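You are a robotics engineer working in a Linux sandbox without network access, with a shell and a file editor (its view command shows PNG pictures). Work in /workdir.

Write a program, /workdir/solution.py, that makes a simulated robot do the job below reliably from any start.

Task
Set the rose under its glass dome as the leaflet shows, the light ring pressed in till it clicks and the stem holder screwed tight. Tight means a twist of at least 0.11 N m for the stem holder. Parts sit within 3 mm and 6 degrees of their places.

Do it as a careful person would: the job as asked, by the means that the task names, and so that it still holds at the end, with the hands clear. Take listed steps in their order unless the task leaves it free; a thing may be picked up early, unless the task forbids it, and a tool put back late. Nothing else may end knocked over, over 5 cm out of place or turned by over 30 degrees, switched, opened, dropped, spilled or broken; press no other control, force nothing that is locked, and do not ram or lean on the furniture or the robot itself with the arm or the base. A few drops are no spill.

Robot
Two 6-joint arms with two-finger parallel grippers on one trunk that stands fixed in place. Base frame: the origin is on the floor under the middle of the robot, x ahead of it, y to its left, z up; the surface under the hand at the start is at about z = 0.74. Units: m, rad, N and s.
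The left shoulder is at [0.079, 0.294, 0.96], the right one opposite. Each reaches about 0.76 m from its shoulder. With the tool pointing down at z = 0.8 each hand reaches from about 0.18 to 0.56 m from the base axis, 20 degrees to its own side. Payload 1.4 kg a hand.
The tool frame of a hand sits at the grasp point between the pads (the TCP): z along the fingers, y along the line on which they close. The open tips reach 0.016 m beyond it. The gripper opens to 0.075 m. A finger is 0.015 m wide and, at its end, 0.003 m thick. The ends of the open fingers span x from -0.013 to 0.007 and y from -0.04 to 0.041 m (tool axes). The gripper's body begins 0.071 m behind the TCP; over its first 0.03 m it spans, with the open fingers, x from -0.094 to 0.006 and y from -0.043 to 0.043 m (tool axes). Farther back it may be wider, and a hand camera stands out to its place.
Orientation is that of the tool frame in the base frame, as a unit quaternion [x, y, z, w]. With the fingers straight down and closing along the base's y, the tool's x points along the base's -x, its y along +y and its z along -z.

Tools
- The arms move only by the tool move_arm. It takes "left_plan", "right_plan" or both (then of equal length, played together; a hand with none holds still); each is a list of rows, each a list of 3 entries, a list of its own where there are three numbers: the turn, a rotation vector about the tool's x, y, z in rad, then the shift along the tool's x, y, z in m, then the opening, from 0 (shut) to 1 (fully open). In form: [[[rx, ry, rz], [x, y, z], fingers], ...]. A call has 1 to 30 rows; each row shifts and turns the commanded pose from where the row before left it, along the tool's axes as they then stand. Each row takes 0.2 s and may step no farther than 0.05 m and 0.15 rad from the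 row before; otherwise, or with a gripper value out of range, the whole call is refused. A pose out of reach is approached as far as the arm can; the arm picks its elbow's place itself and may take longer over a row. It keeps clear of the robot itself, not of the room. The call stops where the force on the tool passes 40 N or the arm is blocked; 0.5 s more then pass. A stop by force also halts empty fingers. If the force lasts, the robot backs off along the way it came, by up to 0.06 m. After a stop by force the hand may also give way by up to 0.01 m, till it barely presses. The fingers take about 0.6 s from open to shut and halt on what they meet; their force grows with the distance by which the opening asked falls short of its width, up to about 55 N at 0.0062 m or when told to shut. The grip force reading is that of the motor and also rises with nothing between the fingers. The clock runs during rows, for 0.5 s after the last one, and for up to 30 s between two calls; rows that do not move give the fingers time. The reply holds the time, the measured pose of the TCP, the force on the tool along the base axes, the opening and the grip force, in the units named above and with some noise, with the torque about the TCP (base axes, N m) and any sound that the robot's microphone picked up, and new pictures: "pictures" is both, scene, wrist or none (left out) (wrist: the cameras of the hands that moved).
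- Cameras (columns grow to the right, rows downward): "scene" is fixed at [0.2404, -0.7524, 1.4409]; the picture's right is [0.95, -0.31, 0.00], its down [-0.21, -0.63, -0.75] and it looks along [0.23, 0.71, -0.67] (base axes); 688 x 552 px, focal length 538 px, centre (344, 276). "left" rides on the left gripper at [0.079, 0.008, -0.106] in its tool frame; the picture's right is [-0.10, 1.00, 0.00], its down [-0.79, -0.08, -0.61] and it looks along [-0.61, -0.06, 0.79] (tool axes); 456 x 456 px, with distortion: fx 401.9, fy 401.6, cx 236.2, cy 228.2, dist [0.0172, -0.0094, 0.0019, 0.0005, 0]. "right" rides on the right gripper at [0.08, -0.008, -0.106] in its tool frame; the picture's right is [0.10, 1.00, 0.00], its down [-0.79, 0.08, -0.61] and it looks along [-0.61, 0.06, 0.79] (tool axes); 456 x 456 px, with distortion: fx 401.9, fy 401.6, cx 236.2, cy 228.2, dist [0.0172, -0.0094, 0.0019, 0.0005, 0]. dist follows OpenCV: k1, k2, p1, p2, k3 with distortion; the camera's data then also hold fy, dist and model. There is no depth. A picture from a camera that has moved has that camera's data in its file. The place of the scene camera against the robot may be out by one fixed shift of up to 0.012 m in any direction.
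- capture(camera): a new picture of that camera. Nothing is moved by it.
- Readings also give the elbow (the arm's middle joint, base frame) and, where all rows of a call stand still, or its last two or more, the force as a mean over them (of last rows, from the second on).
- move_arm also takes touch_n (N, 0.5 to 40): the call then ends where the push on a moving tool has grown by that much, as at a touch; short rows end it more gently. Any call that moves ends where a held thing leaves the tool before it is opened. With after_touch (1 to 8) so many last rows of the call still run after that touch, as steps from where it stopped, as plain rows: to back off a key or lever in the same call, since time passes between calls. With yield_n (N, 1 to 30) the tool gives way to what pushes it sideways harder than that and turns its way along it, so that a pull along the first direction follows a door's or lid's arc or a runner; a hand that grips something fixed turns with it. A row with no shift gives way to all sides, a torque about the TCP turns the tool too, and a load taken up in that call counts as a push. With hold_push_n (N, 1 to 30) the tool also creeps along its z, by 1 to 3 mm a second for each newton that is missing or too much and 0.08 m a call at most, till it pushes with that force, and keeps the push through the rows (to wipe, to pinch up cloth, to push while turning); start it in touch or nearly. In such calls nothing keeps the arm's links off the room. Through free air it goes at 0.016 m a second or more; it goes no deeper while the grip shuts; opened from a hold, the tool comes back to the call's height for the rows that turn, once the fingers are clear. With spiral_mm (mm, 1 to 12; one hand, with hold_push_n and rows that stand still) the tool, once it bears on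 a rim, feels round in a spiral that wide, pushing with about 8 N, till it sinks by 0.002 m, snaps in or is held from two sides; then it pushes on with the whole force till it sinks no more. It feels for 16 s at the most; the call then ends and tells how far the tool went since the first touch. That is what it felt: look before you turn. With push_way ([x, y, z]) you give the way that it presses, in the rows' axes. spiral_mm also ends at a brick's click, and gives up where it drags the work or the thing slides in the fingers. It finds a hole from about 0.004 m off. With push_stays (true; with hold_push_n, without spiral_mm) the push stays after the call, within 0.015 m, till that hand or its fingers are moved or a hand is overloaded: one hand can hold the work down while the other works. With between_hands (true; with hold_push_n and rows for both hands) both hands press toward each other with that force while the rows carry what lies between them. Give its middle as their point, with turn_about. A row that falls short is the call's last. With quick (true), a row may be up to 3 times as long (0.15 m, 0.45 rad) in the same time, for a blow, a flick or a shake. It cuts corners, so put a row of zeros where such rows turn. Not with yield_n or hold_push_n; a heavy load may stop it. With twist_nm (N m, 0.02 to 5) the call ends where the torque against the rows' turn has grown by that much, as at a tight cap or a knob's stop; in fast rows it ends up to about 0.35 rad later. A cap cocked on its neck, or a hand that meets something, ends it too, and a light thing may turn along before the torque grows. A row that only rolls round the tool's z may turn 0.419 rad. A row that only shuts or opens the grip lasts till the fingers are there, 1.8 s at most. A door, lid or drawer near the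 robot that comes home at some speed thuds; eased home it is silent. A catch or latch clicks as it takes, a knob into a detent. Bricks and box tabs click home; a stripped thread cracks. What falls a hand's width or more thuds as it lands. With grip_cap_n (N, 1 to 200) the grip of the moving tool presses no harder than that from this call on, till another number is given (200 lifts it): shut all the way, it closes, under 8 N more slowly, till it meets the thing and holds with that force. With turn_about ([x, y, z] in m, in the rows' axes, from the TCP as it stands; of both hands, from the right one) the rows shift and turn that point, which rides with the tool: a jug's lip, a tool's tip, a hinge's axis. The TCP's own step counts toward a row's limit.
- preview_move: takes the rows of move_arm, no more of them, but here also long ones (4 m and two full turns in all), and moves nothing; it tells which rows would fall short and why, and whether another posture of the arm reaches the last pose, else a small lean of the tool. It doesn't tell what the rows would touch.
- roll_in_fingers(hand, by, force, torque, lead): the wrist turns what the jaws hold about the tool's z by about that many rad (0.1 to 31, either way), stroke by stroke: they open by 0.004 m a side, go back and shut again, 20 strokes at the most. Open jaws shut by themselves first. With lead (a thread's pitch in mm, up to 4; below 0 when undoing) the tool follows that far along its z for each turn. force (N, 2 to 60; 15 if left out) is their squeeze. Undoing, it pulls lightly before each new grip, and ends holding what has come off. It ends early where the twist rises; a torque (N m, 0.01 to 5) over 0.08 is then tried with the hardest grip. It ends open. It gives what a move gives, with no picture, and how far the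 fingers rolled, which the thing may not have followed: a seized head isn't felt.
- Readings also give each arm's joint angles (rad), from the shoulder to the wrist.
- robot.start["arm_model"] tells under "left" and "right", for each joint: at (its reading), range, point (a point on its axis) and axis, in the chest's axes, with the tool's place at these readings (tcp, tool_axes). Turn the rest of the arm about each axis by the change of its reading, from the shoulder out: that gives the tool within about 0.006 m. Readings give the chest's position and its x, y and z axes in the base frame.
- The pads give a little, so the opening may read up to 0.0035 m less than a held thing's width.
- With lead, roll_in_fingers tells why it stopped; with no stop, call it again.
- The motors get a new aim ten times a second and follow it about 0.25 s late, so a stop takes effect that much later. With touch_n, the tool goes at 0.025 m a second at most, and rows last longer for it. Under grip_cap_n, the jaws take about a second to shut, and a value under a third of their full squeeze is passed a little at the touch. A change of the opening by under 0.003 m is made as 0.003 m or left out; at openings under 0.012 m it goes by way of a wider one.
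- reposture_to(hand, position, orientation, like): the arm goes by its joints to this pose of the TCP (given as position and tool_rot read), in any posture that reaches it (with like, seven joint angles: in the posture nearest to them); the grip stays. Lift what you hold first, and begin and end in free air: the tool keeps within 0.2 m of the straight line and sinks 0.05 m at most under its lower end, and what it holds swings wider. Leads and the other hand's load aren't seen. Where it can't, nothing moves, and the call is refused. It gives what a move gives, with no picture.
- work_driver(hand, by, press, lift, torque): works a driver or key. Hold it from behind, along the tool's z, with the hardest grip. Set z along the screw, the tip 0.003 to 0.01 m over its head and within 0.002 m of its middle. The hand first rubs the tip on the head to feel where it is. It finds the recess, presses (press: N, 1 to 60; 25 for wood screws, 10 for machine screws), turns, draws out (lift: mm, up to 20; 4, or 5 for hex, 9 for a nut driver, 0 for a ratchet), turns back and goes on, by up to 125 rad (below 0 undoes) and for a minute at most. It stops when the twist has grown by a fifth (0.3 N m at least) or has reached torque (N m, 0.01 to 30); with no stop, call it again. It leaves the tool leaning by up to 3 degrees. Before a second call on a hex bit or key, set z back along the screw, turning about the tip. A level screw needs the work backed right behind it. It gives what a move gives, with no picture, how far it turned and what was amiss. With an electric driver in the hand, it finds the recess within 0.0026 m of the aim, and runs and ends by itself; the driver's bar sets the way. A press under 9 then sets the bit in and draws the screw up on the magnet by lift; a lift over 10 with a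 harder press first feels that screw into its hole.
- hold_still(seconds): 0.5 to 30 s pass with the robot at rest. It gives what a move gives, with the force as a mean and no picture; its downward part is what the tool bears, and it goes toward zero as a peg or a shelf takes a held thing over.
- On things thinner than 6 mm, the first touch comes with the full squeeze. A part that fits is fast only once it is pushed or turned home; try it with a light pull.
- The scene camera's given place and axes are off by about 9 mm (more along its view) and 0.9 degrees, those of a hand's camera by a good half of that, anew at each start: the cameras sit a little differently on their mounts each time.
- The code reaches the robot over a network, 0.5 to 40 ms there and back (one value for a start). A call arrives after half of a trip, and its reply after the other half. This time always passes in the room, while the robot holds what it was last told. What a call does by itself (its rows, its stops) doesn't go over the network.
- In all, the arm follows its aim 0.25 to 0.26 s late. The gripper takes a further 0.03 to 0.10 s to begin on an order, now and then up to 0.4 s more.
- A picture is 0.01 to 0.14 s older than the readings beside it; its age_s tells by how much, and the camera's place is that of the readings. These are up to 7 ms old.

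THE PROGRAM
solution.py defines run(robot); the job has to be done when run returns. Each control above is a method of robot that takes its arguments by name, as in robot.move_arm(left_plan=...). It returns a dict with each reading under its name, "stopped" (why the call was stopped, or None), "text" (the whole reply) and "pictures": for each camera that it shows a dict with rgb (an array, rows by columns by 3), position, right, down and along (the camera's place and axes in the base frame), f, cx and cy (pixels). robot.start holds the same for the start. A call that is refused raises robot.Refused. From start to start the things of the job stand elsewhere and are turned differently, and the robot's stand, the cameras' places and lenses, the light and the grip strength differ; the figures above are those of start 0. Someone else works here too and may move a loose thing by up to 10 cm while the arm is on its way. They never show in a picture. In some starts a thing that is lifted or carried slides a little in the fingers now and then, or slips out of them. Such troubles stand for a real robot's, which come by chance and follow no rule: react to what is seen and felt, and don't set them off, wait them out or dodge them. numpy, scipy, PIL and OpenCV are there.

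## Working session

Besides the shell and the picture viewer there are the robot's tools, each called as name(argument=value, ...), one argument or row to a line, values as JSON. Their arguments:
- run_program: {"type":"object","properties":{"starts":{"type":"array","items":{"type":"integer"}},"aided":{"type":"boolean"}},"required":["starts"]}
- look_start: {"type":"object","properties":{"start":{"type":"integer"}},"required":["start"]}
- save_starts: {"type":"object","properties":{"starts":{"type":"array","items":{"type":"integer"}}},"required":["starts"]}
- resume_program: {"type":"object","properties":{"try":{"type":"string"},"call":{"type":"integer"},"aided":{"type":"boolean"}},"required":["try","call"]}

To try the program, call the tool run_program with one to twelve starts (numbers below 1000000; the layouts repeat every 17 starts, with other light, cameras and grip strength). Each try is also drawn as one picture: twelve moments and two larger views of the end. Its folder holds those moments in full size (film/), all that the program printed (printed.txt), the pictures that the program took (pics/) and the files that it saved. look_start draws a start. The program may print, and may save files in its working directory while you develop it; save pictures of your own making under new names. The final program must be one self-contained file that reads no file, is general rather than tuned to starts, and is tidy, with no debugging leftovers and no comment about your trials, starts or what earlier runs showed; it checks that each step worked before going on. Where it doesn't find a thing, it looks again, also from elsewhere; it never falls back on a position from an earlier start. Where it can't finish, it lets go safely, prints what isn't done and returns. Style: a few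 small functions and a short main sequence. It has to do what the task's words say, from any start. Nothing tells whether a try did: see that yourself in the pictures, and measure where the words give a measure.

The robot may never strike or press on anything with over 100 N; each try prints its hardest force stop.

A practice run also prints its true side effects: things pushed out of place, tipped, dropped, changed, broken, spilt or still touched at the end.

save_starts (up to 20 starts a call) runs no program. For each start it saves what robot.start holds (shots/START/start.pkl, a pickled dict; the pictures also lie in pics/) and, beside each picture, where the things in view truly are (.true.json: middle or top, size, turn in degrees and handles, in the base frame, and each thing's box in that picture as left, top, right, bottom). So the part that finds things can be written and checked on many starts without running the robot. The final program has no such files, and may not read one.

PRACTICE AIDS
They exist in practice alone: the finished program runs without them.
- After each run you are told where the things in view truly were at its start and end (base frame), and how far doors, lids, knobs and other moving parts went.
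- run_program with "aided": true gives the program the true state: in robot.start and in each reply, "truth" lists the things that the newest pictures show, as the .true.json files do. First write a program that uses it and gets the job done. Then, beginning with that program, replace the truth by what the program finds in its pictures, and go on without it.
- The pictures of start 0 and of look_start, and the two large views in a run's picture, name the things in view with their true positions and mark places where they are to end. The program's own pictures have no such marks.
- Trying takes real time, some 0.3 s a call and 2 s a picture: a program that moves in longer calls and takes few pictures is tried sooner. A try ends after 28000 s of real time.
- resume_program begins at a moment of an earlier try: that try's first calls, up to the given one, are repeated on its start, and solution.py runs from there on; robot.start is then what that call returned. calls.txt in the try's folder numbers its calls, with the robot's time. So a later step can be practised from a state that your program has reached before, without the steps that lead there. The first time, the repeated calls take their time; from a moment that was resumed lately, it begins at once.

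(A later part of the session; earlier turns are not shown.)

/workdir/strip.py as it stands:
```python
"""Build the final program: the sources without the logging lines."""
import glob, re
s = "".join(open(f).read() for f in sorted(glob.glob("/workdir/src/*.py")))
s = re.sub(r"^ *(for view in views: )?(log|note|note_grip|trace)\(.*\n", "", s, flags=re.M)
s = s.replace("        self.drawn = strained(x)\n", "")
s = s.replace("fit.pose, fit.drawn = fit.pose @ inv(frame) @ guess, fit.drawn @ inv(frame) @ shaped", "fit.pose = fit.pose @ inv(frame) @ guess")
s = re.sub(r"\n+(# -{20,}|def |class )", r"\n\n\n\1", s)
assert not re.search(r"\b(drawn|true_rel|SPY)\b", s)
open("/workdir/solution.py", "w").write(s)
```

```bash
cd /workdir && wc -l src/*.py && cat build.sh && cat dev/full.py
```

```text
  161 src/a_geom.py
  240 src/b_vision.py
  200 src/c_hand.py
  220 src/d_shapes.py
   70 src/e_calib.py
   79 src/f_map.py
  231 src/g_bench.py
  178 src/h_plan.py
  168 src/i_work.py
  387 src/j_build.py
   16 src/k_main.py
 1950 total
#!/bin/sh
# usage: build.sh [dev main]  -> solution.py (no argument: the final program)
cd /workdir
if [ -n "$1" ]; then cat src/*.py dev/hook.py "$1" > solution.py; else python strip.py; fi
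python -m py_compile solution.py


_run, _persist = run, persist
def persist(bench, step, thing):
    SPY[0].bench = bench
    _persist(bench, step, thing)
    if step.__name__ == "<lambda>": report(bench)
    freeze(bench, "survey" if step.__name__ == "<lambda>" else thing.name)
_find = Bench.find
def find(self, thing):
    try: _find(self, thing)
    except Trouble as e:
        SPY[0].futile = SPY[0].__dict__.get("futile", 0) + 1; log("FUTILE", e, true_rel(thing.name) if thing.name in ORDER else "")
        if SPY[0].futile > 2: raise RuntimeError("futile search")
        raise
Bench.find = find
def run(robot):
    robot = SPY[0] = Spy(robot); robot.Refused = robot.r.Refused
    try: _run(robot)
    except Exception: log("Error", traceback.format_exc()[-500:].replace("\n", "|"))
    robot.capture(camera="scene"); log("END", *[f"{n}={true_rel(n)}" for n in ORDER])
```

```bash
cd /workdir && cat src/a_geom.py src/b_vision.py
```

```text
"""Assemble the rose keepsake as its leaflet shows.

The hands first map the table and calibrate themselves on the plinth. Each part is then found
by fitting its outline in the hand cameras, picked up, lined up while both cameras watch, seated
and checked. Poses are 4x4 matrices in the base frame, often stacked; lengths are in metres.
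"""
from collections import Counter, namedtuple
from contextlib import suppress
from itertools import pairwise

import cv2
import numpy as np
from numpy import radians
from numpy.linalg import inv, norm
from scipy.spatial.distance import cdist
from scipy.spatial.transform import Rotation

TABLE = 0.74
RANDOM = np.random.default_rng(0)


class Trouble(Exception):
    """A step did not work out."""


# ---------------------------------------------------------------- geometry

def turn(i, j, angle):
    T = np.zeros(np.shape(angle) + (4, 4)) + np.eye(4)
    T[..., i, i] = T[..., j, j] = np.cos(angle)
    T[..., j, i], T[..., i, j] = np.sin(angle), -np.sin(angle)
    return T


def rx(angle):
    return turn(1, 2, angle)


def ry(angle):
    return turn(2, 0, angle)


def rz(angle):
    return turn(0, 1, angle)


def at(x=0.0, y=0.0, z=0.0):
    T = np.zeros(np.broadcast(x, y, z).shape + (4, 4)) + np.eye(4)
    T[..., 0, 3], T[..., 1, 3], T[..., 2, 3] = x, y, z
    return T


def pose(rotation, position):
    T = at(*position)
    T[:3, :3] = rotation
    return T


def nudge(step):
    """The pose for a shift and a rotation vector."""
    return pose(cv2.Rodrigues(np.array(step[3:6], float))[0], step[:3])


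def step_of(T):
    return np.r_[T[:3, 3], Rotation.from_matrix(T[:3, :3]).as_rotvec()]


def apply(T, points):
    moved = np.atleast_2d(points) @ T[..., :3, :3].swapaxes(-1, -2) + T[..., None, :3, 3]
    return moved[..., 0, :] if np.ndim(points) == 1 else moved


def heading(vector):
    return np.arctan2(vector[..., 1], vector[..., 0])


def lean(T):
    """Angle between the z axis of a pose and the vertical."""
    return np.arccos(np.clip(T[..., 2, 2], -1, 1))


def pointing(yaw, tilt):
    """A tool that points down, faces `yaw` and is tipped that way by `tilt`, camera underneath."""
    return rz(yaw) @ ry(np.pi - tilt)


def combinations(*axes):
    return [a.ravel() for a in np.meshgrid(*axes, indexing="ij")]


def around(step):
    """Angles all round, so many degrees apart."""
    return radians(np.arange(0, 360, step))


def lathe(*profile, n=36):
    """Points of a round body, from (radius, height) pairs in mm."""
    a = np.arange(n) * 2 * np.pi / n
    return np.vstack([np.c_[r * np.cos(a), r * np.sin(a), np.full(n, z)] for r, z in profile]) / 1000


def block(xs, ys, zs):
    """Corners of a box, from its extents in mm."""
    return np.transpose(combinations(xs, ys, zs)) / 1000


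# ---------------------------------------------------------------- arm kinematics

LOWEST = np.array([-2.5, -1.536, -1.05, -3.1, -1.536, -2.059])
HIGHEST = np.array([2.5, 2.059, 1.483, -0.035, 1.536, 2.059])
UPPER_ARM, FOREARM, WRIST = 0.264, (0.245, 0, 0.06), 0.074
FLANGE = at(-0.044, 0, -0.1663) @ ry(np.pi)


def shoulder(side):
    """Where an arm stands; side is 1 for the left arm, -1 for the right."""
    return np.array([0.06, 0.3 * side, 0.96])


def links(side, q):
    """Frames of the six joints and of the tool."""
    q = np.moveaxis(q, -1, 0)
    frames = [at(*shoulder(side)) @ rz(q[0])]
    for link in (at(0.02) @ ry(q[1]), at(z=UPPER_ARM) @ ry(q[2]), at(*FOREARM) @ ry(q[3]),
                 at(z=-WRIST) @ rx(q[4]), rz(q[5]), FLANGE):
        frames.append(frames[-1] @ link)
    return np.array(frames)


def joints_for(side, T):
    """Joint angles that put the tool at T; with a stretched elbow where the arm is too short."""
    flange = T @ inv(FLANGE)
    centre = flange[..., :3, 3] - shoulder(side)
    R = rz(-heading(centre)) @ flange
    pitch = np.arctan2(R[..., 0, 2], R[..., 2, 2])
    out = norm(centre[..., :2], axis=-1) - 0.02 + WRIST * np.sin(pitch)
    up = centre[..., 2] + WRIST * np.cos(pitch)
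    forearm = norm(FOREARM)
    bend = np.arccos(np.clip((out ** 2 + up ** 2 - UPPER_ARM ** 2 - forearm ** 2) / (2 * UPPER_ARM * forearm), -1, 1))
    upper = np.arctan2(out, up) - np.arctan2(forearm * np.sin(bend), UPPER_ARM + forearm * np.cos(bend))
    elbow = bend - np.arctan2(FOREARM[0], FOREARM[2])
    return np.stack([heading(centre), upper, elbow, pitch - upper - elbow,
                     -np.arcsin(np.clip(R[..., 1, 2], -1, 1)), np.arctan2(R[..., 1, 0], R[..., 1, 1])], -1)


def joint_room(q):
    """How far the joints are from their limits and from a stretched elbow."""
    return np.minimum(q - LOWEST, HIGHEST - q).min(-1)


def sag(side, q):
    """How far elbow and wrist bend under the weight of the hand."""
    frames = links(side, q)
    weight = apply(frames[6], (-0.044, 0, -0.12))
    bent = np.zeros(np.shape(q))
    for joint, axis, softness in ((2, 1, 0.035), (3, 1, 0.13), (4, 0, 0.13)):
        way, lever = frames[joint][..., :2, axis], weight[..., :2] - frames[joint][..., :2, 3]
        bent[..., joint] = softness * (way[..., 1] * lever[..., 0] - way[..., 0] * lever[..., 1])
    return bent


# ---------------------------------------------------------------- pictures

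def tint(rgb):
    """Log red/green and log green/blue relative to the table's wood, and log brightness."""
    level = np.log(rgb + 8)
    return level[..., 0] - level[..., 1] - 0.14, level[..., 1] - level[..., 2] - 0.28, level[..., 1]


def balanced(rgb):
    """The picture, smoothed and rid of the camera's colour cast where it shows enough of the table."""
    rgb = cv2.GaussianBlur(rgb.astype(np.float32), (0, 0), 0.7)
    a, b, l = tint(rgb[::4, ::4])
    wood = (np.abs(a) < 0.12) & (np.abs(b) < 0.12) & (l > 4.9)
    if wood.sum() > 500:
        rgb *= np.exp([-np.median(a[wood]), 0, np.median(b[wood])]).astype(np.float32)
    return rgb


# For each material: a score that is high on it, and the score at which it begins.
MATERIALS = {
    "brass": (lambda a, b, l: b + 2 * np.minimum(a, 0) - 2 * np.maximum(a - 0.35, 0), 0.36),
    "green": (lambda a, b, l: 0.15 * np.minimum(b, 0.8) - a, 0.22),
    "red": (lambda a, b, l: a - 0.5 * b, 0.4),
    "marble": (lambda a, b, l: -b - np.maximum(4.4 - l, 0), 0.1),
    "black": (lambda a, b, l: 0.5 * (4.6 - l) - np.hypot(a + 0.14, b + 0.28), -0.08),
    "finger": (lambda a, b, l: 5 - l, 0.5),
    "hole": (lambda a, b, l: 5 - l, 0.7),
    "oak": (lambda a, b, l: 1.5 * a + 0.25 * (5.2 - l), 0.14),
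    "glass": (lambda a, b, l: -l, None),
    "table": (lambda a, b, l: -np.maximum(np.hypot(a, b), 0.2 * (5.3 - l)), -0.08),
    "wood": (lambda a, b, l: -np.hypot(a - 0.05, 0.7 * (b - 0.11)), -0.17),
}


def sample(image, uv):
    flat = uv.reshape(-1, 2).astype(np.float32)
    rows = np.resize(flat, (len(flat) // 256 + 1, 256, 2))
    values = cv2.remap(image, rows, None, cv2.INTER_LINEAR, borderMode=cv2.BORDER_REPLICATE)
    return values.reshape(-1, *image.shape[2:])[:len(flat)].reshape(uv.shape[:-1] + image.shape[2:])


def fill(image, points, value):
    cv2.fillConvexPoly(image, cv2.convexHull(np.round(np.clip(points, -2e4, 2e4)).astype(np.int32)), value)


def disc(radius):
    return cv2.getStructuringElement(cv2.MORPH_ELLIPSE, (2 * radius + 1,) * 2)


class View:
    """One picture of a hand camera, with the state of both arms when it was taken."""

    def __init__(self, hand, picture):
        self.hand, self.q, self.width = hand, hand.q, hand.width
        self.arms = [(arm, arm.q, arm.width) for arm in (hand, hand.other)]
        self.focal = np.array([picture["f"], picture.get("fy", picture["f"])])
        self.centre = np.array([picture["cx"], picture["cy"]]) - 0.5
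        self.lens = np.array(picture.get("dist", np.zeros(5)), float)
        self.rgb, self.masks, self.solids = balanced(picture["rgb"]), {}, []
        self.place()

    def place(self):
        """Put the camera where the present calibration has it, and mask the robot."""
        self.pose = self.hand.camera(self.q)
        self.clear = np.ones(self.rgb.shape[:2], np.uint8)
        self.clear[int(self.project(apply(self.hand.frames(self.q)[6], (7e-3, 0, -0.062)))[1]):] = 0
        for arm, q, width in self.arms:
            pieces = [apply(arm.frames(q)[6], finger) for finger in both_fingers(FINGER, width)]
            if arm is not self.hand:
                pieces += [centre + radius * BALL for centre, radius in zip(*arm.balls(q, width)) if radius > 0.0095]
            for piece in pieces:
                if ((piece - self.pose[:3, 3]) @ self.pose[:3, 2]).min() > 0.02:
                    fill(self.clear, self.project(piece), 0)
        self.clear = cv2.erode(self.clear, disc(2), borderValue=0)

    def pixels(self, points):
        """Pixels of points that are given in the camera's frame."""
        xy = points[..., :2] / np.maximum(points[..., 2:], 1e-3)
        x, y = xy[..., 0], xy[..., 1]
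        r = np.minimum(x * x + y * y, 1.5)
        k1, k2, p1, p2 = self.lens[:4]
        skew = np.stack([2 * p1 * x * y + p2 * (r + 2 * x * x), p1 * (r + 2 * y * y) + 2 * p2 * x * y], -1)
        return (xy * (1 + k1 * r + k2 * r * r)[..., None] + skew) * self.focal + self.centre

    def project(self, points):
        return self.pixels((points - self.pose[:3, 3]) @ self.pose[:3, :3])

    def sees(self, uv):
        return sample(self.clear, uv) > 0

    def on_level(self, uv, z):
        """The point at height z that is seen at a pixel."""
        ray = self.pose[:3, :3] @ np.r_[(uv - self.centre) / self.focal, 1]
        return self.pose[:3, 3] + ray * (z - self.pose[2, 3]) / min(ray[2], -0.02)

    def shows(self, material):
        if material not in self.masks:
            score, threshold = MATERIALS[material]
            if material == "hole":
                ground = tint(cv2.medianBlur(np.clip(self.rgb, 0, 255).astype(np.uint8), 21).astype(np.float32))
                threshold = np.where(MATERIALS["oak"][0](*ground) > 0.03, score(*ground) + 0.5, np.inf)
            self.masks[material] = (score(*tint(self.rgb)) > threshold).astype(np.uint8)
        return self.masks[material]


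# ---------------------------------------------------------------- fitting shapes to pictures

def outline(view, C, corners, gap):
    """Points along the outline of a convex piece at pose C in the camera, with their normals."""
    uv = view.pixels(apply(C, corners))
    first = cv2.convexHull(uv.astype(np.float32), returnPoints=False).ravel()
    second = np.roll(first, -1)
    edge = uv[second] - uv[first]
    length = norm(edge, axis=1) + 1e-9
    run = np.r_[0, np.cumsum(length)]
    along = np.arange(gap / 2, run[-1], max(gap, run[-1] / 200))
    k = np.searchsorted(run, along) - 1
    share = ((along - run[k]) / length[k])[:, None]
    points = corners[first[k]] * (1 - share) + corners[second[k]] * share
    return points, np.c_[edge[k, 1], -edge[k, 0]] / length[k, None]


def find_edges(view, uv, normal, material, reach):
    """Offsets along the normals at which the material ends, and which of them are sound."""
    score, threshold = MATERIALS[material]
    t = np.arange(-reach - 3, reach + 3.1, 0.5)
    profile = score(*tint(sample(view.rgb, uv[:, None] + normal[:, None] * t[:, None])))
    if threshold is not None:
        profile = np.clip(profile, threshold - 0.4, threshold + 0.4)
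    fall = (profile[:, :-6] - profile[:, 6:]) * np.exp(-0.35 * (t[3:-3] / reach) ** 2)
    rough = t[6:-6][fall[:, 3:-3].argmax(1)]
    across = uv[:, None] + normal[:, None] * (rough[:, None] + np.arange(-3, 3.1, 0.5))[..., None]
    colours = sample(view.rgb, across)
    inner, outer = colours[:, :2].mean(1), colours[:, -2:].mean(1)
    jump = (inner - outer)[:, None]
    cover = np.clip(((colours - outer[:, None]) * jump).sum(-1) / ((jump ** 2).sum(-1) + 1), 0, 1)
    within, beyond = score(*tint(inner)), score(*tint(outer))
    sound = view.sees(across).all(1) & (within - beyond > 0.08)
    if material in ("black", "oak", "hole"):
        sound &= within > threshold - 0.25
    elif material != "glass":
        sound &= (within > threshold) & (beyond < threshold)
    if material == "marble":
        sound &= (tint(outer)[1] < 0.2) & (tint(outer)[2] > 4.4)
    return rough + cover.sum(1) / 2 - 3.25, sound


def find_lines(view, uv, normal, width, reach):
    """Offsets along the normals of a dark line on a pale ground, and which of them are sound."""
    def green(offsets):
        return sample(view.rgb, uv[:, None] + normal[:, None] * offsets[..., None])[..., 1] + 8

    t = np.tile(np.arange(-reach, reach + 0.1, 0.5), (len(uv), 1))
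    side = width[:, None] + 1.5
    depth = np.minimum(green(t + side), green(t - side)) * 3 / (green(t) + green(t + side / 4) + green(t - side / 4))
    rough = t[0][depth.argmax(1)]
    across = rough[:, None] + np.linspace(-1, 1, 25) * (side + 0.5)
    level = green(across)
    dip = np.clip(1 - level / np.linspace(level[:, 0], level[:, -1], 25).T, 0, 1)
    dip = np.clip(dip / (dip.max(1, keepdims=True) + 1e-6) - 0.3, 0, 0.4) + 1e-9
    yellow = tint(sample(view.rgb, uv[:, None] + normal[:, None] * across[..., None]))[1].max(1)
    sound = (depth.max(1) > 1.2) & (level[:, [0, -1]].min(1) > 83) & (yellow < 0.2)
    return (dip * across).sum(1) / dip.sum(1), sound & view.sees(uv + normal * rough[:, None])


def outside(uv, hulls):
    """Which pixels lie clear of some convex polygons."""
    clear = np.ones(len(uv), bool)
    for hull in hulls:
        near = ((uv > hull.min((0, 1)) - 2) & (uv < hull.max((0, 1)) + 2)).all(1) & clear
        clear[near] = [cv2.pointPolygonTest(hull, p, True) < -1.5 for p in uv[near].tolist()]
    return clear


def match_shape(view, T, shape, reach, behind=()):
    """A shape's visible outline points, their normals, where the picture has them, which of them
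    are sound, and how many points the whole outline has.

    A shape is a list of convex pieces, each with its material. `behind` lists solids that may hide it.
    """
    C = inv(view.pose) @ T
    shape = shape if C[2, 3] > 0.05 else []
    hulls = [(kind, corners, cv2.convexHull(view.pixels(apply(C, corners)).astype(np.float32)))
             for kind, corners in shape]
    covers = [cv2.convexHull(view.project(solid).astype(np.float32)) for solid in behind]
    found, total = [(np.zeros((0, 3)), np.zeros((0, 2)), np.zeros((0, 2)), np.zeros(0, bool))], 1
    for material, corners in shape:
        points, normal = outline(view, C, corners, 2.5)
        uv = view.pixels(apply(C, points))
        kin = ("red", "green") if material in ("red", "green") else (material,)
        bare = outside(uv, [hull for kind, other, hull in hulls if kind in kin and other is not corners])
        total += bare.sum()
        bare &= view.sees(uv)
        bare[bare] = outside(uv[bare], covers)
        points, normal, uv = points[bare], normal[bare], uv[bare]
        if not len(uv):
            continue
        if material == "groove":
            width = np.abs(((view.pixels(apply(C, points * (1.06, 1.06, 1))) - uv) * normal).sum(1))
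            offset, sound = find_lines(view, uv, normal, width, reach)
        else:
            offset, sound = find_edges(view, uv, normal, material, reach + 3 * (material == "red"))
        found.append((points, normal * (0.35 if material == "red" else 1), uv + normal * offset[:, None], sound))
    return [np.concatenate(column) for column in zip(*found)] + [total]


class Fit:
    """The pose at which a shape best matches some views.

    `spread` is how far the true pose may be from the guess, in mm and degrees along the guess's axes;
    `give` is a strain that the shape may be under, to either side.
    `whole` is the part of the outline that is in sight, `share` the part of that which the pictures
    confirm, `count` the number of such points. `free` is the pose with little regard to the guess.
    """

    def __init__(self, views, shape, guess, spread, reaches=(10, 6, 4, 3), behind=(), give=0):
        def strained(x):
            return guess @ nudge(x) @ (np.eye(4) + x[6] * give)

        prior = np.diag(np.r_[np.array(spread[:3]) / 1000, radians(spread[3:]), 1] ** -2.0)
        x = np.zeros(7)
        for reach in reaches:
            matches = [match_shape(view, strained(x), shape, reach, behind) for view in views]
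            for _ in range(3):
                poses = np.array([strained(x + step) for step in 1e-5 * np.eye(8, 7, -1)])
                misses = np.concatenate([((view.project(apply(poses, points[ok])) - target[ok]) * normal[ok]).sum(-1)
                                         for view, (points, normal, target, ok, _) in zip(views, matches)], -1)
                miss, slope = misses[0], (misses[1:] - misses[0]).T / 1e-5
                weight = 0.5 / (1 + (miss / max(0.7, reach / 3)) ** 2)
                information, pull = slope.T @ (slope * weight[:, None]), slope.T @ (weight * miss)
                self.free = guess @ nudge(x - np.linalg.solve(information + prior / 9, pull + prior @ x / 9))
                x = x - np.linalg.solve(information + prior, pull + prior @ x)
            if not len(miss):
                break
        visible = sum(len(match[0]) for match in matches)
        self.pose, self.information, self.count = guess @ nudge(x), information[:6, :6], int((np.abs(miss) < 1.5).sum())
        self.share, self.whole = self.count / max(1, visible), visible / sum(match[4] for match in matches)
        self.drawn = strained(x)
```

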